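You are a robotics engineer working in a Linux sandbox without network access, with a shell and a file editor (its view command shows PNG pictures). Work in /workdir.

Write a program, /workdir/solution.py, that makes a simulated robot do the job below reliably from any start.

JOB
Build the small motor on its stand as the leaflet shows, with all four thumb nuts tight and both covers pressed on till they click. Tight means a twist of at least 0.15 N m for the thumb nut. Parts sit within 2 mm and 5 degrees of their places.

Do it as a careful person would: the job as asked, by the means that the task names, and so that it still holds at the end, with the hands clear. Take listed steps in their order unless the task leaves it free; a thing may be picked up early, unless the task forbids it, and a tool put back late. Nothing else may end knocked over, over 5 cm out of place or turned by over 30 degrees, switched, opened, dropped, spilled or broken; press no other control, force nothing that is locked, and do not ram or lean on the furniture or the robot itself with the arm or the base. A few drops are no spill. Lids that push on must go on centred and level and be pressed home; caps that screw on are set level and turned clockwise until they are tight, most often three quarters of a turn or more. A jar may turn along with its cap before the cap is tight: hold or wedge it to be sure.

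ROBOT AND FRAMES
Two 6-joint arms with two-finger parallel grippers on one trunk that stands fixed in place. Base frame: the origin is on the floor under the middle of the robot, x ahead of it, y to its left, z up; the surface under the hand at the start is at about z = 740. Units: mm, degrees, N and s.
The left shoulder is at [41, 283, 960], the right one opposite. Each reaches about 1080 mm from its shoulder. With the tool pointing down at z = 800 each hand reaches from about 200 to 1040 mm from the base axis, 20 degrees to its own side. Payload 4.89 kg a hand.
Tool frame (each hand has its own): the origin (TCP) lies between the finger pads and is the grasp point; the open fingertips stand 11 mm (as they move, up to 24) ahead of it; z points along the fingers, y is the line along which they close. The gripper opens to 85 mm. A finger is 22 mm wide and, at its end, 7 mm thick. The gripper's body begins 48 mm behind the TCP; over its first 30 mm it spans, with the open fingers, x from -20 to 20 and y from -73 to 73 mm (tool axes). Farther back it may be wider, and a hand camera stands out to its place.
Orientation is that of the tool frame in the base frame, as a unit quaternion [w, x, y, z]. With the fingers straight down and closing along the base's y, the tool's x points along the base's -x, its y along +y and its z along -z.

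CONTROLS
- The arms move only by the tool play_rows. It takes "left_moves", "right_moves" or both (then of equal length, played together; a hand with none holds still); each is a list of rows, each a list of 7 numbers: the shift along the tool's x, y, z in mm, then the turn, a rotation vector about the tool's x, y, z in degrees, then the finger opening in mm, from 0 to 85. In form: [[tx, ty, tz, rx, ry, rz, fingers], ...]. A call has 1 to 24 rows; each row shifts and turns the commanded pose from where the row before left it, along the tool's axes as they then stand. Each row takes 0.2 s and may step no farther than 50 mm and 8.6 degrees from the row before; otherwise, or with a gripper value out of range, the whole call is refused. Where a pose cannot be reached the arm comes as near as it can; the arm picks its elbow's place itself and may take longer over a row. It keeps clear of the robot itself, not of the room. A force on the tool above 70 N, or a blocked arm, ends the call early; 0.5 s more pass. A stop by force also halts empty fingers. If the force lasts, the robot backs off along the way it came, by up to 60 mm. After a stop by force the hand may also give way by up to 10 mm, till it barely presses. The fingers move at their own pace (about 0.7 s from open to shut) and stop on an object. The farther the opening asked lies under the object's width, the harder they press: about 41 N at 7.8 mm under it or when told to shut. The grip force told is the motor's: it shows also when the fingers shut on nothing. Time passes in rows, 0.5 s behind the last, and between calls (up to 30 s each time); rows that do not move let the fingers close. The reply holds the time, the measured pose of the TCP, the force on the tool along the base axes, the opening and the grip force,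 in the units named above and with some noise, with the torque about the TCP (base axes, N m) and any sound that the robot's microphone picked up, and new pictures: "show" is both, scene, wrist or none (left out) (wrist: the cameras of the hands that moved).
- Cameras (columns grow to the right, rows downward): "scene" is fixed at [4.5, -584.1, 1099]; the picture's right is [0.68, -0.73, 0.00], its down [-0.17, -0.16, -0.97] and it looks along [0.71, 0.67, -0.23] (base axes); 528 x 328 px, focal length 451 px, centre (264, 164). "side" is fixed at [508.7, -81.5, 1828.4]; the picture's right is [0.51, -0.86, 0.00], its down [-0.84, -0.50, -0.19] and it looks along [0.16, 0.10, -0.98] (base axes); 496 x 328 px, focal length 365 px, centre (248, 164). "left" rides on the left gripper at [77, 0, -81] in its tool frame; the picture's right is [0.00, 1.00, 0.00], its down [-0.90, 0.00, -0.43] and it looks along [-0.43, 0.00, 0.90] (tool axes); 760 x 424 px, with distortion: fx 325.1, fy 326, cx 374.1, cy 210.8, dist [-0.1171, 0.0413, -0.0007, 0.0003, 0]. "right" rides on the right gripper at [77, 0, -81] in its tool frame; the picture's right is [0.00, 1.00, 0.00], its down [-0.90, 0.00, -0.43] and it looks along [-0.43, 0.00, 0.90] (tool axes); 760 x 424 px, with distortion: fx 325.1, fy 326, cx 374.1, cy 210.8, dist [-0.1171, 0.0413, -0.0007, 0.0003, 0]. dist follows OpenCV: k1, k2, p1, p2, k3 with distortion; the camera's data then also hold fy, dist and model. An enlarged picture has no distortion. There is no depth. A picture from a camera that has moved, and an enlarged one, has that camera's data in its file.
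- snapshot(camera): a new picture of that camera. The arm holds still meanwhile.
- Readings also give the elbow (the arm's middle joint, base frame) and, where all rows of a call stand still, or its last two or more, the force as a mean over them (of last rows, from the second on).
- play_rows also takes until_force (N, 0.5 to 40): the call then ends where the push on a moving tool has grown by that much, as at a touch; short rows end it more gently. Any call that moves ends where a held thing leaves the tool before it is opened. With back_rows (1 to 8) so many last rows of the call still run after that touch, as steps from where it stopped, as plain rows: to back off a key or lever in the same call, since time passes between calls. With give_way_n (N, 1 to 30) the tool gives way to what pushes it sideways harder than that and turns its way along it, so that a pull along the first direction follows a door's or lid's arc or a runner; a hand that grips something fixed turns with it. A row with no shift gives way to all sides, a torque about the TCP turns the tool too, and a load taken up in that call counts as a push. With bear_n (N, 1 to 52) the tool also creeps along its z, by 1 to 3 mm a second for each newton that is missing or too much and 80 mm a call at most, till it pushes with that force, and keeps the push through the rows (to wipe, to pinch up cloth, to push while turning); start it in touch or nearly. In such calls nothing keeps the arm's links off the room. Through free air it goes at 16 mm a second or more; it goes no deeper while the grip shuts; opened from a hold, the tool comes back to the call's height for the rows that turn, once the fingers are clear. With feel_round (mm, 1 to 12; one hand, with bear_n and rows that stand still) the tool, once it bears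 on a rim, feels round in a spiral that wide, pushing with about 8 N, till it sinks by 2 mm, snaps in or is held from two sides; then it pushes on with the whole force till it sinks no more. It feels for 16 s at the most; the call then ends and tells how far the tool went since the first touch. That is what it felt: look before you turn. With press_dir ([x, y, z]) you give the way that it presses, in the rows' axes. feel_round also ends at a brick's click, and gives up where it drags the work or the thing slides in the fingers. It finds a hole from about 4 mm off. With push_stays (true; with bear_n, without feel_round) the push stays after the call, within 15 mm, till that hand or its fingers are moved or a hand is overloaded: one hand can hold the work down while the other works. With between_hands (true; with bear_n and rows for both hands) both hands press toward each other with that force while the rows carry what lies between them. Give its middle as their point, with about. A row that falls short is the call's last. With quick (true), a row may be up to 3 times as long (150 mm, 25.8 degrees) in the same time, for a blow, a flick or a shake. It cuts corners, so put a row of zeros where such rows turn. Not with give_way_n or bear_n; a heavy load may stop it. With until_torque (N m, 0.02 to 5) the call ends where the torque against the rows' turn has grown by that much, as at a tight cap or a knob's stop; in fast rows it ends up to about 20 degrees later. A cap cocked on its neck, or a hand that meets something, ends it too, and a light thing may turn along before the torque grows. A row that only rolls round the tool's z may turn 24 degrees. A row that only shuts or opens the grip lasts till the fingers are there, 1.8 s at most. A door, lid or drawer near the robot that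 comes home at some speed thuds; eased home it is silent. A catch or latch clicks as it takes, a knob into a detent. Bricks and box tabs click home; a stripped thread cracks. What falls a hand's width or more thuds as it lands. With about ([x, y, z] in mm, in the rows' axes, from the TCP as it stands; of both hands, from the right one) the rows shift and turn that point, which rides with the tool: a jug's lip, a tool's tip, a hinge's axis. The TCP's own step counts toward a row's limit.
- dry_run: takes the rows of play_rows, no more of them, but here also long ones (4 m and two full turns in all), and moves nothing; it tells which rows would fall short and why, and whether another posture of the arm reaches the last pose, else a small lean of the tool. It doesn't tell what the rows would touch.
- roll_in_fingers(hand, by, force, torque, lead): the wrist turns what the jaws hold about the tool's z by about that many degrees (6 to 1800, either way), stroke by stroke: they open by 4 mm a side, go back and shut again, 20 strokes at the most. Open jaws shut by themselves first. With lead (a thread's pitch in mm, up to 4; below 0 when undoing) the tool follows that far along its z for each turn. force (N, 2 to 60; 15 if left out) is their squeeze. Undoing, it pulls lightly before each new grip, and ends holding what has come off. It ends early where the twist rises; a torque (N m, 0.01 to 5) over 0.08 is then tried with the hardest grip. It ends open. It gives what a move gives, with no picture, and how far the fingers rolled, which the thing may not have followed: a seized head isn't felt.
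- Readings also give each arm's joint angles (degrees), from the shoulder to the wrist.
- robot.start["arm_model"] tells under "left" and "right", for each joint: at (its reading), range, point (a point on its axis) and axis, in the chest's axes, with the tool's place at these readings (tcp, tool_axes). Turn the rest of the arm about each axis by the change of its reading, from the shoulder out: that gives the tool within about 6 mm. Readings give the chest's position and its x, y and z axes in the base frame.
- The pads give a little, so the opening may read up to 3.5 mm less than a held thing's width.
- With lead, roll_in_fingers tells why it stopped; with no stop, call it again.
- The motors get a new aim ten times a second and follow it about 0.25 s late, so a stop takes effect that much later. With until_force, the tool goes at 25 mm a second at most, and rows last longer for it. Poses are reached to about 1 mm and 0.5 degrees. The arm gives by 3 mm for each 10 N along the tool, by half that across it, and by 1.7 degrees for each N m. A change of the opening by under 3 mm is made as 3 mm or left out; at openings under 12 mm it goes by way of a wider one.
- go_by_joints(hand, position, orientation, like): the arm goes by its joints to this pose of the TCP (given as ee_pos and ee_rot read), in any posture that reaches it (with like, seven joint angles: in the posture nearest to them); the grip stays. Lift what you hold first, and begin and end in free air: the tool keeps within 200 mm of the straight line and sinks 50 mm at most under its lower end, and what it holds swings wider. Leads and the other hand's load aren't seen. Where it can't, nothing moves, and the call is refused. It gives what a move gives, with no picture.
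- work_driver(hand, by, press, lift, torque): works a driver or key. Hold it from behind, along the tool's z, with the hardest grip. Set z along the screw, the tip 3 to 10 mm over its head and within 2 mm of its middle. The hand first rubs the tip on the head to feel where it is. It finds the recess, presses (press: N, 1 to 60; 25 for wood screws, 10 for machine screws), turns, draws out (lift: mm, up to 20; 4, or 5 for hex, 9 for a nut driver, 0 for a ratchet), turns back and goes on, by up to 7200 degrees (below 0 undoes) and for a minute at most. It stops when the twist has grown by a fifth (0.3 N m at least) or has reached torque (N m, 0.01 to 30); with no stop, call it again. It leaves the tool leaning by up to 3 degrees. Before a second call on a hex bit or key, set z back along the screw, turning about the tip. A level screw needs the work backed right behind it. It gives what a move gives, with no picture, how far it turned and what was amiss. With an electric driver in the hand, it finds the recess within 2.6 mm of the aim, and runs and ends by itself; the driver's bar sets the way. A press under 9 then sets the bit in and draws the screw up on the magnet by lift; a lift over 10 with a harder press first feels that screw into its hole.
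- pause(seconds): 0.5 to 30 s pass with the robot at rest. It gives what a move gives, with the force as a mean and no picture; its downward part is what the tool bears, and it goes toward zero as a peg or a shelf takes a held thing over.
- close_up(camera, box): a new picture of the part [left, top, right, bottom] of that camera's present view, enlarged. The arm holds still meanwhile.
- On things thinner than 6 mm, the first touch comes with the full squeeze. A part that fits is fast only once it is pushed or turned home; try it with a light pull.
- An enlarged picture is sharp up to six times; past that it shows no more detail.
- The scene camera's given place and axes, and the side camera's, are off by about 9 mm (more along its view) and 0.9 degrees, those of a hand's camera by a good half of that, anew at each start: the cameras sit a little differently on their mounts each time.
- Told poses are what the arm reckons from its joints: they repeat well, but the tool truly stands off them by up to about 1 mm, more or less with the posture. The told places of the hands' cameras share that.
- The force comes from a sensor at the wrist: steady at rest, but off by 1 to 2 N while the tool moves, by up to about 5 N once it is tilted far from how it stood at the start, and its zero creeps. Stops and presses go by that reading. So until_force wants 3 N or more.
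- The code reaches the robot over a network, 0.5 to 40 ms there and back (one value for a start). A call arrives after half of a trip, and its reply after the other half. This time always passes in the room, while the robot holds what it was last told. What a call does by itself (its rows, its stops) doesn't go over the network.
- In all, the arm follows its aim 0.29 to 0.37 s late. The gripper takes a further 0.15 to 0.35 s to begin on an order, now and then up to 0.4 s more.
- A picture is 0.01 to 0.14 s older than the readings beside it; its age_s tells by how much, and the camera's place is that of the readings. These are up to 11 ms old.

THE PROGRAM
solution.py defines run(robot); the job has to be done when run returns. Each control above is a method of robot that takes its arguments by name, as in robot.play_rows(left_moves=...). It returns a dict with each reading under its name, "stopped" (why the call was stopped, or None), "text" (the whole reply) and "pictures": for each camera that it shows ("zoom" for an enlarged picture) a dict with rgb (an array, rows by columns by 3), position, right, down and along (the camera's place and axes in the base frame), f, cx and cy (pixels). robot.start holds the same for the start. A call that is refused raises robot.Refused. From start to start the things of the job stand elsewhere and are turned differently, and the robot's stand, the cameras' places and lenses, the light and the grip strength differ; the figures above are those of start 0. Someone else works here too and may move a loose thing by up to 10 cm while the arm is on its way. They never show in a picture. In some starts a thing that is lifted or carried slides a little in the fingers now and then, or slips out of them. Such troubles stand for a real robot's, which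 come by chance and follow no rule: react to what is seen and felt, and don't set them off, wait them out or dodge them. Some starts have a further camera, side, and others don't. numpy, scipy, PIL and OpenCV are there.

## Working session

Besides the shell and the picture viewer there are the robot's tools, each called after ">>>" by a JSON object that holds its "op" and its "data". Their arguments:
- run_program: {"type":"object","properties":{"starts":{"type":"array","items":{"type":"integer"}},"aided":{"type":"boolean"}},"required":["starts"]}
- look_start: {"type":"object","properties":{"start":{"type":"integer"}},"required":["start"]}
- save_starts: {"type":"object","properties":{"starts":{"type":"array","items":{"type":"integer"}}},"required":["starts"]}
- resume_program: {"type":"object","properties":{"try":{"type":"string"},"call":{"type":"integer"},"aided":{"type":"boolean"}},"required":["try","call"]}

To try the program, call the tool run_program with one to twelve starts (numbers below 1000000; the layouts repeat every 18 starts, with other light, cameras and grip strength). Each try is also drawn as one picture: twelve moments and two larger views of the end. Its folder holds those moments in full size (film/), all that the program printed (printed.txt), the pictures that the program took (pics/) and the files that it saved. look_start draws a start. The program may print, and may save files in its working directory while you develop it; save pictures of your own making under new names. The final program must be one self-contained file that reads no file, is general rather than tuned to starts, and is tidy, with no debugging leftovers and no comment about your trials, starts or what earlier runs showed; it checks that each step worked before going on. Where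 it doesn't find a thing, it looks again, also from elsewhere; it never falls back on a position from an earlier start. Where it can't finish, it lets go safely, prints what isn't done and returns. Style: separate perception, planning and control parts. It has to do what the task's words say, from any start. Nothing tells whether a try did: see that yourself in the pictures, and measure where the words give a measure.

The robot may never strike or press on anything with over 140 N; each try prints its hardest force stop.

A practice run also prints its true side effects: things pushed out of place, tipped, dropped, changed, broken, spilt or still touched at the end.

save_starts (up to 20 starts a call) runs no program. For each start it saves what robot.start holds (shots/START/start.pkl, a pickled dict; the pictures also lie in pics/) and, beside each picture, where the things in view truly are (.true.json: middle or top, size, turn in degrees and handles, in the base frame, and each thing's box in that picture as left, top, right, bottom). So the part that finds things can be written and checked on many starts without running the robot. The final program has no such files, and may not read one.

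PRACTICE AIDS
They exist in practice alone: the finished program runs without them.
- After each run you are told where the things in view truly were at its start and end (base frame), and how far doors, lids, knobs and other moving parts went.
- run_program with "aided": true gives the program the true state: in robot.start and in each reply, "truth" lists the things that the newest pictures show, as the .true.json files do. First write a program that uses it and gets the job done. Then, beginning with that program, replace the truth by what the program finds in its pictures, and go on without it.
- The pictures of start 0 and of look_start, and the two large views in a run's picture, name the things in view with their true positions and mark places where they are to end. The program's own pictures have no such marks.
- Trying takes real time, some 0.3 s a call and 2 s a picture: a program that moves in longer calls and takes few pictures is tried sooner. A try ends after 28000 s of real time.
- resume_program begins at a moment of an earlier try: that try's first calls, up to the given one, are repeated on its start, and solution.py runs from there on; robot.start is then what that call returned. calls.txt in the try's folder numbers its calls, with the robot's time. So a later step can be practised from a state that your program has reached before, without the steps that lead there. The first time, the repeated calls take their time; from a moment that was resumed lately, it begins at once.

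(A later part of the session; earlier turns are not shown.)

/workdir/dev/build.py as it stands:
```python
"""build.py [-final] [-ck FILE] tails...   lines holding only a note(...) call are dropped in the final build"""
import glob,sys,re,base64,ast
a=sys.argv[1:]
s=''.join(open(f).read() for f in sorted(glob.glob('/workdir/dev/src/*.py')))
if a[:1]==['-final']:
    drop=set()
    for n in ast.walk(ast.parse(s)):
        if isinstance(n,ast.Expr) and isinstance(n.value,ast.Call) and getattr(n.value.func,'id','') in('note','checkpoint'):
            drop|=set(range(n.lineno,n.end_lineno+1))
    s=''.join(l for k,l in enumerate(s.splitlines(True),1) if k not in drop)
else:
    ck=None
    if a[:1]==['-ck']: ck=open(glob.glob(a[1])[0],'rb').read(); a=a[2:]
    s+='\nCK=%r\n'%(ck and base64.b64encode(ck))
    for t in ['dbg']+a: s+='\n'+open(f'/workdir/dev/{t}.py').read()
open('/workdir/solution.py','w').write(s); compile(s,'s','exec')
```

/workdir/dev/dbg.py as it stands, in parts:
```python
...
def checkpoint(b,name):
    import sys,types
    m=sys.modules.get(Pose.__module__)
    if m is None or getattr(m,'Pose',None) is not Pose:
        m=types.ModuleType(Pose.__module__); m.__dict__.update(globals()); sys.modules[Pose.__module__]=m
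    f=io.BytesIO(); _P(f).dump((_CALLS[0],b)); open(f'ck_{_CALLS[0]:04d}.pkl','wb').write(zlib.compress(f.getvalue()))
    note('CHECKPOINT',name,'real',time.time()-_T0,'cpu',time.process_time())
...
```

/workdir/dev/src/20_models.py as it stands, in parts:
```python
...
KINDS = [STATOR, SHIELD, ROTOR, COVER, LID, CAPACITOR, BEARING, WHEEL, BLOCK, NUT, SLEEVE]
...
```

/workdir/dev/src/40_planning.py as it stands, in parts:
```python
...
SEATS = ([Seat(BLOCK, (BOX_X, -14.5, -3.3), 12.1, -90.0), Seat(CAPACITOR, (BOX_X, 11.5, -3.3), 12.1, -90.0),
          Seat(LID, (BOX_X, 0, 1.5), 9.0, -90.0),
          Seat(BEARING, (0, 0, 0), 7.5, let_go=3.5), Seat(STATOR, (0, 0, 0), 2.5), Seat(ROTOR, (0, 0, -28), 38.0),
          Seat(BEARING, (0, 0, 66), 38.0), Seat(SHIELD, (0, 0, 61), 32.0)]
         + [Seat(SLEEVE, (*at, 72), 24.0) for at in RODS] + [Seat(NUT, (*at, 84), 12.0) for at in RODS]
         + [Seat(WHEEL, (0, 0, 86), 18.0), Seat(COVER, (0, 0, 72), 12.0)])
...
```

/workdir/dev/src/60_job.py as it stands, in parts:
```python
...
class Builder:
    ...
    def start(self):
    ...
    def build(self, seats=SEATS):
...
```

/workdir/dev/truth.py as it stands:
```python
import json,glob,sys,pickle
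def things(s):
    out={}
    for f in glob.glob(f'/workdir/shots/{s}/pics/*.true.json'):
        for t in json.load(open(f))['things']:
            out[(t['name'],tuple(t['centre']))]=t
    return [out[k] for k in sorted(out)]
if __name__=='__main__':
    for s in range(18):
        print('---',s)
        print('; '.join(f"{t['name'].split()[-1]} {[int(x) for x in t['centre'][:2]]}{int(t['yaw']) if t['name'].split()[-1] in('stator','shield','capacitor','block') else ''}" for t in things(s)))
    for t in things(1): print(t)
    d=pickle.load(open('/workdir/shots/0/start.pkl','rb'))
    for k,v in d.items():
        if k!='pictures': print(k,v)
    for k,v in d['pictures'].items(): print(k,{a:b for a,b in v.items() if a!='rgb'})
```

```bash
cd /workdir && cat dev/lib.py dev/pm.py; python3 dev/truth.py | head -60; ls shots | head -30; cat shots/0/pics/000_side.true.json | head -c 1500
```

```text
import glob,pickle,sys,os,json
sys.path.insert(0,'/workdir/dev')
from mont import mont
for f in sorted(glob.glob('/workdir/dev/src/*.py')): exec(compile(open(f).read(),f,'exec'))
np.set_printoptions(precision=2,suppress=True,linewidth=170)
def note(*a): pass
def checkpoint(*a): pass
def rundir(r): return glob.glob(f'/workdir/runs/{r}*')[0]
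def pic(r,n):
    d=pickle.load(open(f'{rundir(r)}/p{n:04d}.cam','rb')); d['rgb']=cv2.imread(f'{rundir(r)}/p{n:04d}.png')[...,::-1].copy(); return d
def loadpic(path):
    d=json.load(open(path[:-4]+'.json')); d={k:(np.array(v) if isinstance(v,list) else v) for k,v in d.items()}
    d['rgb']=cv2.imread(path)[...,::-1].copy(); return d
def draw(view,items,crop=None,zoom=1,gain=1):
    im=np.clip(view.rgb[...,::-1]*float(gain),0,255).astype('u1')
    im=cv2.resize(im,None,fx=zoom,fy=zoom,interpolation=cv2.INTER_CUBIC); allp=[]
    for shape,pose in items:
        P,N=edges_in_view(view,shape,pose); px=(view.project(pose.apply(P))+.5)*zoom-.5; allp.append(px)
        for u in px: cv2.circle(im,(int(u[0]*16),int(u[1]*16)),12,(255,0,255),-1,cv2.LINE_AA,4)
    if crop and len(np.vstack(allp)):
        a=np.vstack(allp); lo=np.maximum(a.min(0)-crop,0).astype(int); hi=(a.max(0)+crop).astype(int); im=im[lo[1]:hi[1],lo[0]:hi[0]]
    return im
def heat(views,poses,fn,A,B,blur=0.12,occl=None):
    """score of edges fn(a,b) over a grid; returns array"""
    H=np.zeros((len(B),len(A)))
    for v,pose in zip(views,poses):
        sg=max(blur*v.scale(pose.p),1.0); im=v.tones(sg)
        for j,b in enumerate(B):
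            S=np.stack([fn(a,b) for a in A])
            px=v.project(pose.apply(S[...,:3])); t=unit(v.project(pose.apply(S[...,:3]+.1*S[...,3:]))-px); n=t[...,::-1]*(1,-1)
            g=np.linalg.norm(read_pixels(im,px+n*sg*.7)-read_pixels(im,px-n*sg*.7),axis=-1)*v.shows(px)
            H[j]+=(g/(g+.4)).sum(1)/np.maximum(v.shows(px).sum(1),1)
    return H/len(views)
def peaks(H,A,B,n=12):
    m=(H==ndimage.maximum_filter(H,5)); j,i=np.nonzero(m); o=np.argsort(-H[j,i])[:n]
    return ' '.join(f'({A[i[k]]:.2f},{B[j[k]]:.2f}):{H[j[k],i[k]]:.2f}' for k in o)
_a=np.radians(np.arange(0,360,4.))
def circ(r,z): return np.column_stack([r*np.cos(_a),r*np.sin(_a),z+0*_a,-np.sin(_a),np.cos(_a),0*_a])
def sq(h,z,c=10,hy=None):
    t=np.linspace(-1,1,24); o=[]; hy=hy or h
    for s in(-1,1):
        o.append(np.column_stack([t*(h-c),0*t+s*hy,0*t+z,0*t+1,0*t,0*t])); o.append(np.column_stack([0*t+s*h,t*(hy-c),0*t+z,0*t,0*t+1,0*t]))
    return np.vstack(o)
PAL=np.array([(60,110,60),(0,0,0),(200,200,200),(0,200,255),(0,0,255),(255,60,0),(0,255,0),(120,60,120)],'u1')
def hand_screen(v,w): return (Shape([],hand_solids(w)[:8]),v.told@CAMERA_MOUNT.inverse())
"""pm.py RUN calls... [-c cols] [-s scale] : montage of the program's pictures by call number (turned upright)"""
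import argparse,glob
from mont import mont
a=argparse.ArgumentParser(); a.add_argument('run'); a.add_argument('ids',nargs='+'); a.add_argument('-c',type=int,default=3); a.add_argument('-s',type=float,default=.6); a.add_argument('-o',default='m')
a=a.parse_args(); d=glob.glob(f'/workdir/runs/{a.run}*')[0]; fs=[]
for i in a.ids:
    lo,hi=(map(int,i.split('-')) if '-' in i else (int(i),int(i)))
    for k in range(lo,hi+1): fs+=glob.glob(f'{d}/p{k:04d}.png')
mont(fs,f'/workdir/v/{a.o}.png',min(a.c,len(fs)),True,a.s)
--- 0
bearing [567, -41]; bearing [582, 116]; wheel [682, -260]; stator [737, 394]-17; rotor [570, 223]; shield [839, -100]-90; capacitor [727, 309]-89; sleeve [533, 57]; sleeve [808, -314]; sleeve [862, 113]; sleeve [885, 56]; block [700, 269]-19; nut [630, -176]; nut [644, -133]; nut [644, -86]; nut [731, -155]
--- 1
bearing [725, 296]; bearing [731, -44]; wheel [636, -260]; stator [901, 454]-106; rotor [772, 476]; shield [809, -190]-88; capacitor [612, 3]74; sleeve [557, -211]; sleeve [606, -103]; sleeve [630, -205]; sleeve [886, -39]; block [586, 113]-165; nut [668, -57]; nut [730, 220]; nut [788, -85]; nut [891, 225]
--- 2
bearing [546, 109]; bearing [819, 266]; wheel [572, 36]; stator [838, 522]-169; rotor [603, 514]; shield [616, -149]-117; capacitor [878, 391]130; sleeve [624, -353]; sleeve [646, 266]; sleeve [728, -276]; sleeve [924, -53]; block [686, 314]20; nut [662, 33]; nut [752, -39]; nut [793, 33]; nut [866, 125]
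--- 3
bearing [567, 67]; bearing [851, 176]; wheel [777, -79]; stator [713, 445]-70; rotor [630, 157]; shield [810, -204]-23; capacitor [582, -96]-137; sleeve [577, -221]; sleeve [598, -40]; sleeve [681, 157]; sleeve [732, -117]; block [595, 383]130; nut [692, -117]; nut [716, 199]; nut [735, -296]; nut [736, -380]
--- 4
bearing [967, 250]; bearing [968, 35]; wheel [917, -345]; stator [885, 382]32; rotor [764, 395]; shield [912, -148]22; capacitor [785, 194]138; sleeve [630, -294]; sleeve [665, -151]; sleeve [736, -385]; sleeve [816, -375]; block [652, 115]-108; nut [683, 21]; nut [711, -108]; nut [809, -230]; nut [885, -238]
--- 5
bearing [626, 221]; bearing [779, 327]; cover [617, -14]; wheel [619, -293]; stator [853, 475]-99; rotor [688, 282]; shield [883, -153]84; capacitor [744, 269]-108; sleeve [691, -198]; sleeve [833, 188]; sleeve [936, 32]; block [629, 51]-160; nut [647, -86]; nut [703, -45]; nut [720, -274]; nut [720, -112]
--- 6
bearing [656, 302]; bearing [853, 440]; wheel [736, 70]; stator [734, 471]-85; rotor [988, 275]; shield [997, 12]53; capacitor [834, 359]87; sleeve [641, 90]; sleeve [843, -20]; sleeve [847, 85]; sleeve [979, 199]; block [660, 175]59; nut [644, -119]; nut [729, -192]; nut [760, 17]; nut [824, 33]
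--- 7
bearing [650, 569]; bearing [652, -46]; wheel [559, 77]; stator [798, 486]84; rotor [752, 287]; shield [777, -49]-143; capacitor [580, 327]-151; sleeve [575, -208]; sleeve [626, -242]; sleeve [832, 46]; sleeve [937, -82]; block [637, 342]89; nut [576, 138]; nut [580, -38]; nut [685, -91]; nut [831, -177]
--- 8
bearing [809, -27]; bearing [976, 85]; wheel [784, -216]; stator [687, 132]-163; rotor [969, 181]; shield [905, -90]-95; capacitor [813, 249]-175; sleeve [679, 42]; sleeve [739, -15]; sleeve [858, 233]; sleeve [976, -110]; block [733, 349]176; nut [778, -117]; nut [820, -334]; nut [861, -173]; nut [994, 32]
--- 9
bearing [732, 369]; bearing [905, 215]; wheel [717, -50]; stator [945, 408]-23; rotor [795, 359]; shield [957, -241]105; capacitor [780, 436]-178; sleeve [617, 112]; sleeve [665, -10]; sleeve [695, -182]; sleeve [981, 80]; block [754, 269]131; nut [676, 255]; nut [769, -142]; nut [792, -191]; nut [947, 8]
--- 10
bearing [538, 87]; bearing [762, 310]; wheel [727, -128]; stator [785, 464]0; rotor [668, 211]; shield [870, -288]-106; capacitor [647, 354]-33; sleeve [525, -341]; sleeve [559, -139]; sleeve [599, 178]; sleeve [643, -151]; block [495, 132]43; nut [580, -94]; nut [648, -101]; nut [655, -240]; nut [819, 131]
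--- 11
bearing [590, 11]; bearing [886, 183]; cover [607, -258]; wheel [845, 38]; stator [817, 428]158; rotor [714, 210]; shield [837, -203]-122; capacitor [604, -81]78; sleeve [585, -152]; sleeve [668, -216]; sleeve [714, -250]; block [565, 475]80; nut [653, -329]; nut [692, -90]; nut [697, -316]; nut [883, 103]
--- 12
bearing [769, 322]; bearing [1006, 395]; wheel [939, 71]; stator [1014, 491]-93; rotor [857, 339]; shield [709, -177]105; capacitor [811, 593]0; sleeve [653, 133]; sleeve [670, 99]; sleeve [839, 109]; sleeve [958, 254]; block [681, 324]35; nut [780, 82]; nut [831, 51]; nut [835, -67]; nut [996, 144]
--- 13
bearing [629, 282]; bearing [898, 149]; wheel [543, -202]; stator [662, 456]118; rotor [734, 252]; shield [814, -79]176; capacitor [575, -48]-56; sleeve [557, -5]; sleeve [591, -207]; sleeve [777, -157]; sleeve [893, -93]; block [631, 336]5; nut [599, 230]; nut [725, -166]; nut [914, -198]; nut [922, 26]
--- 14
bearing [541, 432]; bearing [558, 255]; wheel [864, 143]; stator [876, 237]97; rotor [710, 245]; shield [833, -73]38; capacitor [626, 504]-81; sleeve [535, -39]; sleeve [677, -228]; sleeve [714, -295]; sleeve [726, 50]; block [743, 396]-135; nut [622, 285]; nut [649, -172]; nut [655, -47]; nut [700, -54]
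--- 15
bearing [703, 114]; bearing [973, 55]; wheel [731, -326]; stator [841, 407]-179; rotor [773, 114]; shield [730, -230]158; capacitor [732, 178]128; sleeve [649, 97]; sleeve [697, -38]; sleeve [895, -302]; sleeve [951, -234]; block [801, 289]-60; nut [815, -484]; nut [890, -172]; nut [903, -380]; nut [994, -187]
--- 16
bearing [714, 215]; bearing [1029, 237]; cover [1020, -328]; wheel [676, -344]; stator [627, 81]53; rotor [850, 311]; shield [822, -235]-81; capacitor [682, 333]-4; sleeve [898, 135]; sleeve [905, -168]; sleeve [976, -14]; block [778, 203]52; nut [729, -335]; nut [739, -215]; nut [774, -153]; nut [956, -219]
--- 17
bearing [703, 551]; bearing [758, 569]; wheel [648, -159]; stator [921, 559]-65; rotor [977, 233]; shield [872, 38]-178; capacitor [668, 391]65; sleeve [648, 273]; sleeve [746, -63]; sleeve [755, -161]; sleeve [872, -73]; block [775, 329]142; nut [675, 4]; nut [718, 85]; nut [868, -116]; nut [958, 103]
{'name': 'ball bearing', 'centre': [725.0, 296.0, 745.0], 'size': [31.0, 31.0, 10.0], 'yaw': 51.0, 'tilt': 0, 'foot_top_z': [740.0, 750.0], 'box': [430, 180, 456, 205]}
{'name': 'ball bearing', 'centre': [731.0, -44.0, 745.0], 'size': [31.0, 31.0, 10.0], 'yaw': -51.0, 'tilt': 0, 'foot_top_z': [740.0, 750.0], 'box': [176, 186, 202, 210]}
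{'name': 'encoder wheel', 'centre': [636.0, -260.0, 747.0], 'size': [33.0, 33.0, 14.0], 'yaw': 109.0, 'tilt': 0, 'foot_top_z': [740.0, 754.0], 'box': [-10, 115, 28, 143]}
{'name': 'finned stator', 'centre': [901.0, 454.0, 772.0], 'size': [83.0, 83.0, 64.0], 'yaw': -106.0, 'tilt': 0, 'foot_top_z': [740.0, 804.0], 'box': [525, 272, 575, 318]}
{'name': 'motor rotor', 'centre': [772.0, 476.0, 806.0], 'size': [40.0, 40.0, 132.0], 'yaw': -133.0, 'tilt': 0, 'foot_top_z': [740.0, 872.0], 'box': [557, 217, 627, 280]}
{'name': 'rear end shield', 'centre': [809.0, -190.0, 751.0], 'size': [88.0, 88.0, 23.0], 'yaw': -88.0, 'tilt': 0, 'foot_top_z': [740.0, 763.0], 'box': [69, 219, 146, 275]}
{'name': 'run capacitor', 'centre': [612.0, 3.0, 753.0], 'size': [26.0, 18.0, 26.0], 'yaw': 74.0, 'tilt': 0, 'foot_top_z': [740.0, 766.0], 'box': [184, 95, 217, 119]}
{'name': 'spacer sleeve', 'centre': [557.0, -211.0, 746.0], 'size': [12.0, 12.0, 12.0], 'yaw': 170.0, 'tilt': 0, 'foot_top_z': [740.0, 752.0], 'box': [1, 52, 26, 67]}
{'name': 'spacer sleeve', 'centre': [606.0, -103.0, 746.0], 'size': [12.0, 12.0, 12.0], 'yaw': 160.0, 'tilt': 0, 'foot_top_z': [740.0, 752.0], 'box': [111, 97, 129, 110]}
{'name': 'spacer sleeve', 'centre': [630.0, -205.0, 746.0], 'size': [12.0, 12.0, 12.0], 'yaw': 152.0, 'tilt': 0, 'foot_top_z': [740.0, 752.0], 'box': [39, 119, 59, 131]}
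{'name': 'spacer sleeve', 'centre': [886.0, -39.0, 746.0], 'size': [12.0, 12.0, 12.0], 'yaw': 146.0, 'tilt': 0, 'foot_top_z': [740.0, 752.0], 'box': [210, 285, 222, 296]}
{'name': 'terminal block', 'centre': [586.0, 113.0, 752.0], 'size': [20.0, 18.0, 25.0], 'yaw': -165.0, 'tilt': 0, 'foot_top_z': [740.0, 765.0], 'box': [279, 69, 304, 93]}
{'name': 'thumb nut', 'centre': [668.0, -57.0, 745.0], 'size': [21.0, 21.0, 10.0], 'yaw': -84.0, 'tilt': 0, 'foot_top_z': [740.0, 750.0], 'box': [158, 143, 178, 162]}
{'name': 'thumb nut', 'centre': [730.0, 220.0, 745.0], 'size': [21.0, 21.0, 10.0], 'yaw': -50.0, 'tilt': 0, 'foot_top_z': [740.0, 750.0], 'box': [377, 187, 394, 205]}
{'name': 'thumb nut', 'centre': [788.0, -85.0, 745.0], 'size': [21.0, 21.0, 10.0], 'yaw': -164.0, 'tilt': 0, 'foot_top_z': [740.0, 750.0], 'box': [162, 227, 180, 243]}
{'name': 'thumb nut', 'centre': [891.0, 225.0, 745.0], 'size': [21.0, 21.0, 10.0], 'yaw': 84.0, 'tilt': 0, 'foot_top_z': [740.0, 750.0], 'box': [379, 286, 393, 300]}
stopped None
text t: 0.0
left_ee_pos: [514.6, 221.9, 1079.9]
left_ee_rot: [-0.001, -0.001, 1.0, 0.0]
left_ft_force: [0.0, 0.0, 0.0]
left_wrist_torque: [0.0, 0.0, 0.0]
left_width: 85.3
left_grasp_force: 0.1
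0
1
10
11
12
13
14
15
16
17
2
3
4
5
6
7
8
9
{"time_s": 0.0, "things": [{"name": "ball bearing", "centre": [567.0, -41.0, 745.0], "size": [31.0, 31.0, 10.0], "yaw": 26.0, "tilt": 0, "foot_top_z": [740.0, 750.0], "box": [239, 206, 250, 217]}, {"name": "finned stator", "centre": [737.0, 394.0, 772.0], "size": [83.0, 83.0, 64.0], "yaw": -17.0, "tilt": 0, "foot_top_z": [740.0, 804.0], "box": [135, 74, 167, 107]}, {"name": "motor rotor", "centre": [570.0, 223.0, 806.0], "size": [40.0, 40.0, 132.0], "yaw": -127.0, "tilt": 0, "foot_top_z": [740.0, 872.0], "box": [158, 154, 174, 170]}, {"name": "ball bearing", "centre": [582.0, 116.0, 745.0], "size": [31.0, 31.0, 10.0], "yaw": -163.0, "tilt": 0, "foot_top_z": [740.0, 750.0], "box": [197, 175, 208, 185]}, {"name": "rear end shield", "centre": [839.0, -100.0, 751.0], "size": [88.0, 88.0, 23.0], "yaw": -90.0, "tilt": 0, "foot_top_z": [740.0, 763.0], "box": [288, 126, 325, 163]}, {"name": "spacer sleeve", "centre": [808.0, -314.0, 746.0], "size": [12.0, 12.0, 12.0], "yaw": 121.0, "tilt": 0, "foot_top_z": [740.0, 752.0]}, {"name": "spacer sleeve", "centre": [862.0, 113.0, 746.0], "size": [12.0, 12.0, 12.0], "yaw": -128.0, "tilt": 0, "foot_top_z": [740.0, 752.0]}, {"name": "spacer sleeve", "centre": [885.0, 56.0, 746.0], "size": [12.0, 12.0, 12.0], "yaw": 59.0, "tilt": 0, "foot_top_z": [740.0, 752.0]}, {"name": "spacer sleeve", "centre": [533.0, 57.0, 746.0], "size": [12.0, 12.0, 12.0], "yaw": 161.0, "tilt": 0, "foot_top_z": [740.0, 752.0]}, {"name": "encoder wheel", "centre": [682.0
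```

```bash
cd /workdir && ls v | head -80; ls runs/004_start0 runs/003_start0 runs/002_start0 | head -40
```

```text
left0.png
left1.png
m.png
m2.png
m3.png
m4.png
right0.png
right1.png
scene0.png
scene1.png
runs/002_start0:
calls.txt
film
film.png
pics
printed.txt
solution.py

runs/003_start0:
calls.txt
film
film.png
pics
printed.txt
solution.py

runs/004_start0:
calls.txt
film
film.png
log.pkl
pics
printed.txt
solution.py
```

```bash
cd /workdir && cat > dev/x2.py <<'E'
def main(b):
    x=b.robot.start['left_ee_pos'][0]
    if b.bench.stand is None:
        b.start(); checkpoint(b,'start')
    first = min((644.7,0),(633.7,1),(532.8,0),(670.3,1),(538.8,1),(498.7,1),(537.0,0),key=lambda t:abs(t[0]-x))[1]==0
    seats = SEATS[:3] if first else SEATS[3:]
    for k in KINDS:
        have=sum(p.kind is k for p in b.bench.loose)
        mine=[s for s in seats if s.kind is k]
        for s in mine[have:]: seats=[t for t in seats if t is not s]
    b.build(seats)
E
python3 dev/build.py x2 && echo ok
```

```text
ok
```

>>> {"op": "run_program", "data": {"starts": [1,5,3,13,10]}}

```text
start 1: the program ran to its end; ended at 135 s after 97 calls; force stops 0; side effects: none; picture: runs/016_start1/film.png
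truly, at the start (base frame, mm): ball bearing middle [731.0, -44.0, 745.0], turned -51.0 degrees; finned stator middle [901.0, 454.0, 772.0], turned -106.0 degrees; motor rotor middle [772.0, 476.0, 806.0], turned -133.0 degrees; ball bearing middle [725.0, 296.0, 745.0], turned 51.0 degrees; rear end shield middle [809.0, -190.0, 751.0], turned -88.0 degrees; spacer sleeve middle [886.0, -39.0, 746.0], turned 146.0 degrees; spacer sleeve middle [557.0, -211.0, 746.0], turned 170.0 degrees; spacer sleeve middle [630.0, -205.0, 746.0], turned 152.0 degrees; spacer sleeve middle [606.0, -103.0, 746.0], turned 160.0 degrees; encoder wheel middle [636.0, -260.0, 747.0], turned 109.0 degrees; run capacitor middle [612.0, 3.0, 753.0], turned 74.0 degrees; terminal block middle [586.0, 113.0, 752.0], turned -165.0 degrees; thumb nut middle [891.0, 225.0, 745.0], turned 84.0 degrees; thumb nut middle [788.0, -85.0, 745.0], turned -164.0 degrees; thumb nut middle [730.0, 220.0, 745.0], turned -50.0 degrees; thumb nut middle [668.0, -57.0, 745.0], turned -84.0 degrees
truly, at the end (base frame, mm): ball bearing middle [731.0, -44.0, 745.0], turned -51.0 degrees; finned stator middle [901.0, 454.0, 772.0], turned -106.0 degrees; motor rotor middle [772.0, 476.0, 806.0], turned -133.0 degrees; ball bearing middle [725.0, 296.0, 745.0], turned 51.0 degrees; rear end shield middle [809.0, -190.0, 751.0], turned -88.0 degrees; spacer sleeve middle [886.0, -39.0, 746.0], turned 146.0 degrees; spacer sleeve middle [557.0, -211.0, 746.0], turned 170.0 degrees; spacer sleeve middle [630.0, -205.0, 746.0], turned 152.0 degrees; spacer sleeve middle [606.0, -103.0, 746.0], turned 160.0 degrees; encoder wheel middle [636.0, -260.0, 747.0], turned 109.0 degrees; run capacitor middle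 [678.0, 112.0, 794.0], turned 90.0 degrees; terminal block middle [677.0, 86.0, 793.0], turned -90.0 degrees; thumb nut middle [891.0, 225.0, 745.0], turned 84.0 degrees; thumb nut middle [788.0, -85.0, 745.0], turned -164.0 degrees; thumb nut middle [730.0, 220.0, 745.0], turned -50.0 degrees; thumb nut middle [668.0, -57.0, 745.0], turned -84.0 degrees

start 5: the program ran to its end; ended at 76 s after 52 calls; force stops 0; side effects: none; picture: runs/016_start5/film.png
truly, at the start (base frame, mm): ball bearing middle [779.0, 327.0, 745.0], turned 71.0 degrees; finned stator middle [853.0, 475.0, 772.0], turned -99.0 degrees; motor rotor middle [688.0, 282.0, 806.0], turned 162.0 degrees; ball bearing middle [626.0, 221.0, 745.0], turned -20.0 degrees; rear end shield middle [883.0, -153.0, 751.0], turned 84.0 degrees; spacer sleeve middle [936.0, 32.0, 746.0], turned -161.0 degrees; spacer sleeve middle [833.0, 188.0, 746.0], turned -52.0 degrees; spacer sleeve middle [691.0, -198.0, 746.0], turned -78.0 degrees; encoder wheel middle [619.0, -293.0, 747.0], turned 15.0 degrees; run capacitor middle [744.0, 269.0, 753.0], turned -108.0 degrees; terminal block middle [629.0, 51.0, 752.0], turned -160.0 degrees; thumb nut middle [647.0, -86.0, 745.0], turned -25.0 degrees; thumb nut middle [720.0, -274.0, 745.0], turned 158.0 degrees; thumb nut middle [720.0, -112.0, 745.0], turned 44.0 degrees; thumb nut middle [703.0, -45.0, 745.0], turned 108.0 degrees; encoder cover middle [617.0, -14.0, 758.0], turned -17.0 degrees
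truly, at the end (base frame, mm): ball bearing middle [779.0, 327.0, 745.0], turned 71.0 degrees; finned stator middle [853.0, 475.0, 772.0], turned -99.0 degrees; motor rotor middle [688.0, 282.0, 806.0], turned 162.0 degrees; ball bearing middle [626.0, 221.0, 745.0], turned -20.0 degrees; rear end shield middle [883.0, -153.0, 751.0], turned 84.0 degrees; spacer sleeve middle [936.0, 32.0, 746.0], turned -161.0 degrees; spacer sleeve middle [833.0, 188.0, 746.0], turned -52.0 degrees; spacer sleeve middle [833.0, -16.0, 746.0], turned 13.0 degrees; spacer sleeve middle [691.0, -198.0, 746.0], turned -78.0 degrees; encoder wheel middle [619.0, -293.0, 747.0], turned 15.0 degrees; run capacitor middle [744.0, 269.0, 753.0], turned -108.0 degrees; terminal block middle [728.0, 86.0, 793.0], turned -90.0 degrees; thumb nut middle [647.0, -86.0, 745.0], turned -25.0 degrees; thumb nut middle [720.0, -274.0, 745.0], turned 158.0 degrees; thumb nut middle [720.0, -112.0, 745.0], turned 44.0 degrees; thumb nut middle [703.0, -45.0, 745.0], turned 108.0 degrees
Traceback (most recent call last):
  File "solution.py", line 1427, in run
    try: main(b)
         ~~~~^^^
  File "solution.py", line 1442, in main
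    b.build(seats)
    ~~~~~~~^^^^^^^
  File "solution.py", line 1354, in build
    arm, goal, held = self.fetch(seat)
                      ~~~~~~~~~~^^^^^^
  File "solution.py", line 1289, in fetch
    plan, part = self.choose(seat)
                 ~~~~~~~~~~~^^^^^^
  File "solution.py", line 1198, in choose
    return min(plans, key=lambda found: found[0].cost)
ValueError: min() iterable argument is empty

start 3: the program ran to its end; ended at 108 s after 73 calls; force stops 0; side effects: none; picture: runs/016_start3/film.png
truly, at the start (base frame, mm): ball bearing middle [851.0, 176.0, 745.0], turned -174.0 degrees; finned stator middle [713.0, 445.0, 772.0], turned -70.0 degrees; motor rotor middle [630.0, 157.0, 806.0], turned -119.0 degrees; ball bearing middle [567.0, 67.0, 745.0], turned 165.0 degrees; rear end shield middle [810.0, -204.0, 751.0], turned -23.0 degrees; spacer sleeve middle [732.0, -117.0, 746.0], turned 101.0 degrees; spacer sleeve middle [598.0, -40.0, 746.0], turned -38.0 degrees; spacer sleeve middle [681.0, 157.0, 746.0], turned -95.0 degrees; spacer sleeve middle [577.0, -221.0, 746.0], turned 154.0 degrees; encoder wheel middle [777.0, -79.0, 747.0], turned 147.0 degrees; run capacitor middle [582.0, -96.0, 753.0], turned -137.0 degrees; terminal block middle [595.0, 383.0, 752.0], turned 130.0 degrees; thumb nut middle [716.0, 199.0, 745.0], turned -74.0 degrees; thumb nut middle [736.0, -380.0, 745.0], turned 125.0 degrees; thumb nut middle [692.0, -117.0, 745.0], turned -50.0 degrees; thumb nut middle [735.0, -296.0, 745.0], turned -61.0 degrees
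truly, at the end (base frame, mm): ball bearing middle [851.0, 176.0, 745.0], turned -174.0 degrees; finned stator middle [713.0, 445.0, 772.0], turned -70.0 degrees; motor rotor middle [630.0, 157.0, 806.0], turned -119.0 degrees; ball bearing middle [751.0, 50.0, 789.0], turned 158.0 degrees; rear end shield middle [810.0, -204.0, 751.0], turned -23.0 degrees; spacer sleeve middle [732.0, -117.0, 746.0], turned 101.0 degrees; spacer sleeve middle [598.0, -40.0, 746.0], turned -38.0 degrees; spacer sleeve middle [577.0, -221.0, 746.0], turned 154.0 degrees; encoder wheel middle [777.0, -79.0, 747.0], turned 147.0 degrees; run capacitor middle [582.0, -96.0, 753.0], turned -137.0 degrees; terminal block middle [595.0, 383.0, 752.0], turned 130.0 degrees; thumb nut middle [716.0, 199.0, 745.0], turned -74.0 degrees; thumb nut middle [736.0, -380.0, 745.0], turned 125.0 degrees; thumb nut middle [692.0, -117.0, 745.0], turned -50.0 degrees; thumb nut middle [735.0, -296.0, 745.0], turned -61.0 degrees; encoder cover middle [580.0, -303.0, 758.0], turned -89.0 degrees
Traceback (most recent call last):
  File "solution.py", line 1427, in run
    try: main(b)
         ~~~~^^^
  File "solution.py", line 1442, in main
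    b.build(seats)
    ~~~~~~~^^^^^^^
  File "solution.py", line 1354, in build
    arm, goal, held = self.fetch(seat)
    ^^^^^^^^^^^^^^^
TypeError: cannot unpack non-iterable NoneType object

start 13: the program ran to its end; ended at 109 s after 79 calls; force stops 0; side effects: none; picture: runs/016_start13/film.png
truly, at the start (base frame, mm): ball bearing middle [629.0, 282.0, 745.0], turned -156.0 degrees; finned stator middle [662.0, 456.0, 772.0], turned 118.0 degrees; motor rotor middle [734.0, 252.0, 806.0], turned -63.0 degrees; ball bearing middle [898.0, 149.0, 745.0], turned 76.0 degrees; rear end shield middle [814.0, -79.0, 751.0], turned 176.0 degrees; spacer sleeve middle [591.0, -207.0, 746.0], turned 129.0 degrees; spacer sleeve middle [777.0, -157.0, 746.0], turned 75.0 degrees; spacer sleeve middle [557.0, -5.0, 746.0], turned -83.0 degrees; spacer sleeve middle [893.0, -93.0, 746.0], turned 105.0 degrees; encoder wheel middle [543.0, -202.0, 747.0], turned 178.0 degrees; run capacitor middle [575.0, -48.0, 753.0], turned -56.0 degrees; terminal block middle [631.0, 336.0, 752.0], turned 5.0 degrees; thumb nut middle [922.0, 26.0, 745.0], turned -128.0 degrees; thumb nut middle [725.0, -166.0, 745.0], turned -133.0 degrees; thumb nut middle [599.0, 230.0, 745.0], turned 132.0 degrees; thumb nut middle [914.0, -198.0, 745.0], turned 39.0 degrees
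truly, at the end (base frame, mm): ball bearing middle [629.0, 282.0, 745.0], turned -156.0 degrees; finned stator middle [660.0, 540.0, 772.0], turned 118.0 degrees; motor rotor middle [734.0, 252.0, 806.0], turned -63.0 degrees; ball bearing middle [751.0, 100.0, 789.0], turned 90.0 degrees; rear end shield middle [814.0, -79.0, 751.0], turned 176.0 degrees; spacer sleeve middle [591.0, -207.0, 746.0], turned 129.0 degrees; spacer sleeve middle [777.0, -157.0, 746.0], turned 75.0 degrees; spacer sleeve middle [893.0, -93.0, 746.0], turned 105.0 degrees; encoder wheel middle [543.0, -202.0, 747.0], turned 178.0 degrees; run capacitor middle [575.0, -48.0, 753.0], turned -56.0 degrees; terminal block middle [631.0, 336.0, 752.0], turned 5.0 degrees; thumb nut middle [922.0, 26.0, 745.0], turned -128.0 degrees; thumb nut middle [725.0, -166.0, 745.0], turned -133.0 degrees; thumb nut middle [599.0, 230.0, 745.0], turned 132.0 degrees; thumb nut middle [914.0, -198.0, 745.0], turned 39.0 degrees; encoder cover middle [600.0, -129.0, 758.0], turned -3.0 degrees
Traceback (most recent call last):
  File "solution.py", line 1427, in run
    try: main(b)
         ~~~~^^^
  File "solution.py", line 1442, in main
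    b.build(seats)
    ~~~~~~~^^^^^^^
  File "solution.py", line 1354, in build
    arm, goal, held = self.fetch(seat)
    ^^^^^^^^^^^^^^^
TypeError: cannot unpack non-iterable NoneType object

start 10: the program ran to its end; ended at 340 s after 242 calls; force stops 0; side effects: wm nut0 is still touched; picture: runs/016_start10/film.png
truly, at the start (base frame, mm): ball bearing middle [762.0, 310.0, 745.0], turned -147.0 degrees; finned stator middle [785.0, 464.0, 772.0], turned 0.0 degrees; motor rotor middle [668.0, 211.0, 806.0], turned -114.0 degrees; ball bearing middle [538.0, 87.0, 745.0], turned 91.0 degrees; rear end shield middle [870.0, -288.0, 751.0], turned -106.0 degrees; spacer sleeve middle [599.0, 178.0, 746.0], turned 72.0 degrees; spacer sleeve middle [525.0, -341.0, 746.0], turned -48.0 degrees; spacer sleeve middle [559.0, -139.0, 746.0], turned -82.0 degrees; spacer sleeve middle [643.0, -151.0, 746.0], turned -43.0 degrees; encoder wheel middle [727.0, -128.0, 747.0], turned -109.0 degrees; run capacitor middle [647.0, 354.0, 753.0], turned -33.0 degrees; terminal block middle [495.0, 132.0, 752.0], turned 43.0 degrees; thumb nut middle [580.0, -94.0, 745.0], turned 51.0 degrees; thumb nut middle [819.0, 131.0, 745.0], turned -119.0 degrees; thumb nut middle [655.0, -240.0, 745.0], turned 28.0 degrees; thumb nut middle [648.0, -101.0, 745.0], turned -140.0 degrees
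truly, at the end (base frame, mm): ball bearing middle [700.0, 50.0, 854.0], turned -71.0 degrees; finned stator middle [700.0, 50.0, 816.0], turned 0.0 degrees; motor rotor middle [700.0, 50.0, 820.0], turned -114.0 degrees; ball bearing middle [700.0, 50.0, 789.0], turned 90.0 degrees; rear end shield middle [701.0, 50.0, 856.0], turned -90.0 degrees; spacer sleeve middle [735.0, 85.0, 862.0], turned 72.0 degrees; spacer sleeve middle [735.0, 15.0, 862.0], turned -47.0 degrees; spacer sleeve middle [665.0, 85.0, 862.0], turned -129.0 degrees; spacer sleeve middle [665.0, 15.0, 862.0], turned -43.0 degrees; encoder wheel middle [727.0, -128.0, 747.0], turned -109.0 degrees; run capacitor middle [647.0, 354.0, 753.0], turned -33.0 degrees; terminal block middle [495.0, 132.0, 752.0], turned 43.0 degrees; thumb nut middle [734.0, 86.0, 897.0], turned 66.0 degrees; thumb nut middle [819.0, 131.0, 745.0], turned -119.0 degrees; thumb nut middle [655.0, -240.0, 745.0], turned 28.0 degrees; thumb nut middle [648.0, -101.0, 745.0], turned -140.0 degrees
```

```bash
cd /workdir; for s in 10; do cut -c1-260 runs/016_start$s/log.txt; done
```

```text
[0] stand 0.97 <[690.67  53.33 784.4 ] r[0. 0. 0.]>
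[6] pads <[0.77 3.99 6.04] r[-0.16 -0.34 -0.07]> 0.88
[12] joint right <[1.26 3.88 6.08] r[-0.23 -0.58 -0.01]> 0.86 <[700.2   49.61 784.82] r[0.  0.  0.1]>
[18] pads <[-0.21  4.73 -1.27] r[-0.06 -0.19  0.14]> 0.97
[24] joint left <[ 0.05  4.46 -1.24] r[-0.23 -0.32  0.16]> 0.84 <[700.12  49.21 783.22] r[ 0.    0.   -0.05]>
[27] leaflet 0.85 [217.9   33.99 -43.22] 4.45
[29] missing (thumb nut) <[769.62 238.85 740.  ] r[ 0.    0.   -0.08]> parts ((terminal box lid [496. 335.] 1.00) (capacitor [647. 351.] 0.71) (terminal block [494. 131.] 0.89) (spacer sleeve [598. 176.] 0.77) (bearing [537.  86.] 0.81) (bearing [760. 306.] 0.
[29] CHECKPOINT start real 118.75 cpu 18.58
[29] plan bearing left lean 4.00 width 32.00 <[537.16  86.32 769.24] r[ 0. -4.  0.]> <[699.81  49.21 815.96] r[-0.   -4.   -0.05]> 21.12
[31] on bench <[537.41  86.54 738.82] r[0. 0. 0.]> 0.78 343
[33] down None [-0.07  1.02 -0.34] [-0.1 -0.4  0.4]
[34] shut 31.20 41.10 [0.1 0.1 0. ] [ 0.13  0.82 -0.14]
[35] held [-0.68 -0.    0.02  0.    0.    0.  ] 0.92 275
[37] held [-0.01 -0.01  0.01  0.06  0.02  0.  ] 0.94 274
[38] stand here [ 0.24  0.05 -0.06  0.    0.   -0.03] 0.76 450
[38] CHECKPOINT over bearing real 180.26 cpu 21.62
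[39] above [ 0.08  0.02 10.45] [-0.1 -0.1 -0.4]
[40] lower 4.50 False [-0.02 -0.08  4.35] [ 0.2 -0.1  0.1]
[41] lower 3 False [-0.02 -0.28  3.65] [ 0.3 -0.3  1.1]
[42] lower -8 True [-0.02 -0.28  3.65] [0.2 0.  0.8]
[43] held [-0.33 -0.    0.32  0.09 -0.64  0.  ] 0.84 276
[47] top touch True [0.3  0.46 0.91] [ 0.6 -0.2  1.2]
[48] top pressed 15 [0.3  0.46 0.81] [-2.8  1.6 14.3] ()
[49] top pressed 40 [0.9  0.46 0.71] [-12.5   4.   39.1] ()
[51] CHECKPOINT done bearing real 241.15 cpu 21.79
[51] plan stator left lean 0.00 width 82.50 <[784.47 462.12 792.04] r[0. 0. 0.]> <[700.12  49.21 835.25] r[ 0.    0.   -0.05]> 6.88
[53] on bench <[784.61 462.74 738.82] r[0. 0. 0.]> 0.82 327
[55] on bench <[784.46 462.73 738.82] r[0. 0. 0.]> 0.43 267
[57] parts ((stator [784. 463.] 0.72)) missing (thumb nut)
[57] TROUBLE it isn't where it was
[57] plan stator left lean 0.00 width 82.50 <[784.44 462.61 792.04] r[0. 0. 0.]> <[700.12  49.21 835.25] r[ 0.    0.   -0.05]> 6.88
[59] on bench <[784.69 462.95 738.82] r[0. 0. 0.]> 0.78 327
[61] on bench <[784.69 462.74 738.82] r[0. 0. 0.]> 0.50 271
[65] down None [-0.27  0.2  -0.86] [-0.2  0.1  0.1]
[66] shut 82.70 40.90 [-1.2 -0.2  1.9] [-0.47  0.2  -0.86]
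[67] held [-0.15 -0.18  0.41  0.    0.    0.  ] 0.74 152
[70] held [ 0.05 -0.01  0.14  0.06  0.02  0.  ] 0.61 152
[71] stand here [ 0.09  0.2  -0.02  0.    0.   -0.05] 0.71 265
[71] CHECKPOINT over stator real 318.51 cpu 24.47
[73] above [-0.21  0.14  4.9 ] [ 0.1 -0.5 -6.4]
[74] lower -0.50 False [ 0.49 -0.06 -0.1 ] [ 0.1 -0.3 -6.6]
[75] lower -8 True [ 0.19  0.24 -1.3 ] [ 0.   0.  -5.2]
[76] held [ 0.04 -0.03  0.08  0.13  0.22  0.  ] 0.61 152
[79] CHECKPOINT done stator real 350.00 cpu 24.61
[79] plan rotor left lean 0.00 width 10.00 <[666.66 208.76 881.5 ] r[0. 0. 0.]> <[700.12  49.21 896.72] r[ 0.    0.   -0.05]> 4.91
[81] on bench <[667.78 209.9  738.82] r[0. 0. 0.]> 0.74 484
[83] down None [ 0.45 -0.42  0.31] [0.  0.  0.2]
[84] shut 9.90 40.50 [ 0.3 -0.3  0.4] [ 0.45 -0.42  0.41]
[85] held [-0.16 -0.94  0.32  0.    0.    0.  ] 0.54 384
[87] held [ 0.1  -0.16 -0.1  -0.2   0.27  0.  ] 0.53 389
[88] stand here [-0.06  0.21  0.04  0.    0.    0.03] 0.69 334
[88] CHECKPOINT over rotor real 383.42 cpu 25.31
[91] above [-0.21 -0.05 41.29] [ 0.   0.1 -3.8]
[92] lower 35.00 False [ 0.09  0.25 33.79] [ 0.2 -0.1 -4.1]
[93] lower 3 False [-0.11  0.25  3.49] [ 0.4 -0.7 -3.7]
[94] lower -8 True [ 0.19  0.25 -2.91] [ 0.1 -0.1 -2.1]
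[95] held [-0.43 -0.12  0.61 -0.25 -0.23  0.  ] 0.59 369
[98] CHECKPOINT done rotor real 434.40 cpu 25.50
[98] plan bearing left lean 0.00 width 32.00 <[762.03 309.04 768.53] r[  0.   0. -75.]> <[700.12  49.21 877.75] r[ 0.    0.   -0.05]> 9.61
[100] on bench <[762.17 308.9  738.82] r[  0.   0. -75.]> 0.80 343
[102] down None [-0.48  0.35  0.3 ] [ 0.1 -0.1 -0.3]
[103] shut 31.70 40.90 [-0.3  0.  -0.1] [-0.68  0.05  0.4 ]
[104] held [-0.7  -0.03  0.01  0.    0.    0.  ] 0.90 259
[106] held [-0.02  0.04  0.02 -0.    0.06  0.  ] 0.90 258
[107] stand here [ 0.01 -0.12  0.14  0.    0.   -0.1 ] 0.72 225
[107] CHECKPOINT over bearing real 478.05 cpu 27.04
[108] above [-0.03 -0.05 40.23] [0. 0. 0.]
[109] lower 35.00 False [-0.13  0.05 35.03] [-0.1  0.1  0.2]
[110] lower 3 False [0.17 0.25 2.73] [-0.2  0.6  0.1]
[111] lower -8 True [ 0.27  0.25 -2.17] [ 0.1 -0.2  1.1]
[112] held [-0.17 -0.    0.31  0.04  0.16  0.  ] 0.85 260
[116] top touch True [-0.33  0.14 -1.24] [0.2 0.3 1.7]
[117] top pressed 15 [-0.23 -0.06 -1.24] [-2.2  1.4 14.5] ()
[118] top pressed 40 [ 0.27 -0.56 -1.24] [-6.1  3.7 38.5] ()
[120] CHECKPOINT done bearing real 582.80 cpu 27.24
[120] plan rear end shield right lean 0.00 width 41.00 <[ 871.15 -287.78  775.51] r[  0.     0.   -16.06]> <[700.12  49.21 879.73] r[ 0.    0.   -0.05]> 9.40
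[123] on bench <[ 870.5  -287.92  740.42] r[ 0.  0. 74.]> 0.73 581
[125] down None [-0.61 -0.52 -0.32] [-0.1 -0.4  0.3]
[126] shut 41.10 40.60 [ 0.  -0.7  0.1] [-0.71 -0.52 -0.22]
[127] held [ 0.54 -0.01 -0.55  0.    0.    0.09] 0.68 345
[129] held [ 0.04  0.02 -0.1   0.01 -0.2  -0.01] 0.64 347
[130] stand here [-0.14 -0.07 -0.17  0.    0.   -0.01] 0.91 144
[130] CHECKPOINT over rear end shield real 637.56 cpu 29.04
[137] above [ 0.   -0.57 34.33] [-0.5 -0.5 -1.6]
[138] lower 29.00 False [ 0.2  -0.37 29.73] [-0.2 -0.9 -1.5]
[139] lower 3 False [ 0.3  -0.27  3.03] [-0.6 -0.4 -0.7]
[140] lower -8 True [ 0.3  -0.27 -0.77] [-0.5 -0.7  0.9]
[141] held [-0.11 -0.02 -0.02 -0.   -1.16 -0.03] 0.61 347
[144] CHECKPOINT done rear end shield real 713.67 cpu 29.23
[144] plan spacer sleeve left lean 0.00 width 12.90 <[598.18 175.87 767.49] r[0. 0. 0.]> <[735.16  84.18 882.71] r[ 0.    0.   -0.05]> 16.90
[147] on bench <[598.59 176.62 738.82] r[0. 0. 0.]> 0.72 144
[149] down None [-0.61 -0.54  0.31] [0.  0.1 0.6]
[150] shut 12.80 40.40 [-0.2 -0.1  0.6] [-0.61 -0.54  0.41]
[151] held [-0.26 -0.13 -0.09  0.    0.    0.  ] 0.53 118
[153] held [-0.02 -0.06 -0.01  0.01  0.01  0.  ] 0.62 110
[154] stand here [ 0.19  0.36 -0.17  0.    0.    0.04] 0.74 141
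[154] CHECKPOINT over spacer sleeve real 775.92 cpu 36.99
[157] above [-0.14 -0.17 26.89] [-0.2  0.3  0.4]
[158] lower 21.00 False [ 0.06 -0.07 20.79] [-0.4  0.   0.7]
[159] lower 3 False [ 0.06 -0.27  2.69] [-0.2  0.1  0.7]
[160] lower -8 True [-0.04 -0.27 -0.91] [-0.4  0.1  0.7]
[161] held [ 0.1   0.01 -0.09 -0.02  0.47  0.  ] 0.55 112
[164] CHECKPOINT done spacer sleeve real 818.73 cpu 37.13
[164] plan spacer sleeve right lean 0.00 width 12.90 <[ 525.98 -341.27  767.49] r[0. 0. 0.]> <[735.09  14.18 882.71] r[ 0.    0.   -0.05]> 16.96
[167] on bench <[ 525.65 -341.07  740.42] r[0. 0. 0.]> 0.79 144
[169] down None [-0.34 -0.13 -0.2 ] [-0.2 -0.6  0. ]
[170] shut 12.10 41.20 [-0.4 -0.5  0. ] [-0.34 -0.13 -0.1 ]
[171] held [ 0.25  0.01 -0.08  0.    0.    0.  ] 0.80 96
[173] held [ 0.03  0.03 -0.04  0.    0.01  0.  ] 0.75 96
[174] stand here [-0.16 -0.14 -0.    0.    0.   -0.13] 0.74 146
[174] CHECKPOINT over spacer sleeve real 880.33 cpu 43.48
[181] above [ 0.27 -0.41 26.35] [-0.1 -0.8 -0.1]
[182] lower 21.00 False [-0.03  0.09 22.65] [-0.7 -1.   2.3]
[183] lower 21.00 False [-0.13  0.19 20.15] [-0.4 -0.8  0.6]
[184] lower 3 False [-0.03 -0.11  2.55] [-0.3 -1.   0.2]
[185] lower -8 True [-0.33 -0.21  0.15] [ 0.  -0.9  0.3]
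[186] held [ 0.18  0.01 -0.24 -0.01  0.17  0.  ] 0.62 98
[189] CHECKPOINT done spacer sleeve real 937.59 cpu 43.64
[189] plan spacer sleeve right lean 0.00 width 12.90 <[ 642.79 -151.64  767.49] r[0. 0. 0.]> <[665.09  14.24 882.71] r[ 0.    0.   -0.05]> 16.90
[191] on bench <[ 642.72 -151.63  740.42] r[0. 0. 0.]> 0.81 144
[193] down None [-0.09 -0.18  0.21] [ 0.1 -0.7  0.5]
[194] shut 12.10 41.00 [-0.1 -0.5  0.7] [-0.09 -0.18  0.21]
[195] held [ 0.03  0.01 -0.12  0.    0.    0.  ] 0.77 93
[197] held [ 0.05  0.05 -0.07 -0.01 -0.    0.  ] 0.74 97
[198] stand here [-0.08 -0.07  0.02  0.    0.    0.11] 0.86 199
[198] CHECKPOINT over spacer sleeve real 976.26 cpu 48.12
[202] above [ 0.12 -0.19 26.56] [ 0.3 -1.   0.4]
[203] lower 21.00 False [-0.08 -0.39 21.26] [ 0.  -0.7  0.2]
[204] lower 3 False [-0.08 -0.29  2.96] [ 0.3 -0.5  0.5]
[205] lower -8 True [-0.38 -0.49 -0.44] [ 0.  -0.9  1.4]
[206] held [ 0.29 -0.03 -0.39 -0.01  0.15  0.  ] 0.63 98
[209] CHECKPOINT done spacer sleeve real 1020.56 cpu 48.25
[209] plan spacer sleeve left lean 0.00 width 12.90 <[ 559.59 -139.17  767.49] r[ 0.  0. 45.]> <[665.16  84.24 882.71] r[ 0.    0.   -0.05]> 18.01
[212] on bench <[ 559.11 -139.32  738.82] r[ 0.  0. 45.]> 0.75 144
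[214] down None [0.01 0.38 0.18] [-0.3  0.2  1. ]
[215] shut 12.30 40.60 [-0.3  0.1  1.1] [0.01 0.38 0.28]
[216] held [-0.62  0.06 -0.14  0.    0.    0.  ] 0.41 92
[218] held [ 0.   -0.04 -0.05 -0.    0.02  0.  ] 0.52 93
[219] stand here [-0.18 -0.16  0.06  0.    0.   -0.09] 0.70 191
[219] CHECKPOINT over spacer sleeve real 1068.71 cpu 50.90
[226] above [-0.4   0.4  26.86] [-0.2  0.   0.2]
[227] lower 21.00 False [-0.3   0.2  21.46] [-0.3  0.   2.2]
[228] lower 3 False [0.   0.3  2.16] [-0.4 -0.2  0.7]
[229] lower -8 True [ 0.3   0.4  -1.24] [-0.2  0.   0.9]
[230] held [ 0.21 -0.01 -0.29  0.03  0.27  0.  ] 0.47 89
[233] CHECKPOINT done spacer sleeve real 1125.50 cpu 51.05
[233] plan thumb nut left lean 0.00 width 21.40 <[579.67 -94.59 766.26] r[0. 0. 0.]> <[735.16  84.18 893.48] r[ 0.    0.   14.95]> 9.13
[235] on bench <[579.23 -94.76 738.82] r[0. 0. 0.]> 0.86 219
[237] down None [ 0.35  0.51 -0.7 ] [-0.4 -0.1  0.7]
[238] shut 21.60 40.60 [-0.7 -0.3  0.6] [-0.05 -0.19 -0.4 ]
[239] held [-0.56 -0.04 -0.08  0.    0.    0.  ] 0.88 181
[241] held [-0.02 -0.01 -0.02 -0.03 -0.    0.  ] 0.90 181
[242] stand here [ 0.09  0.25 -0.12  0.    0.   -0.01] 0.75 107
[242] CHECKPOINT over thumb nut real 1163.59 cpu 54.54
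[242] END real 1163.59 cpu 54.54
```

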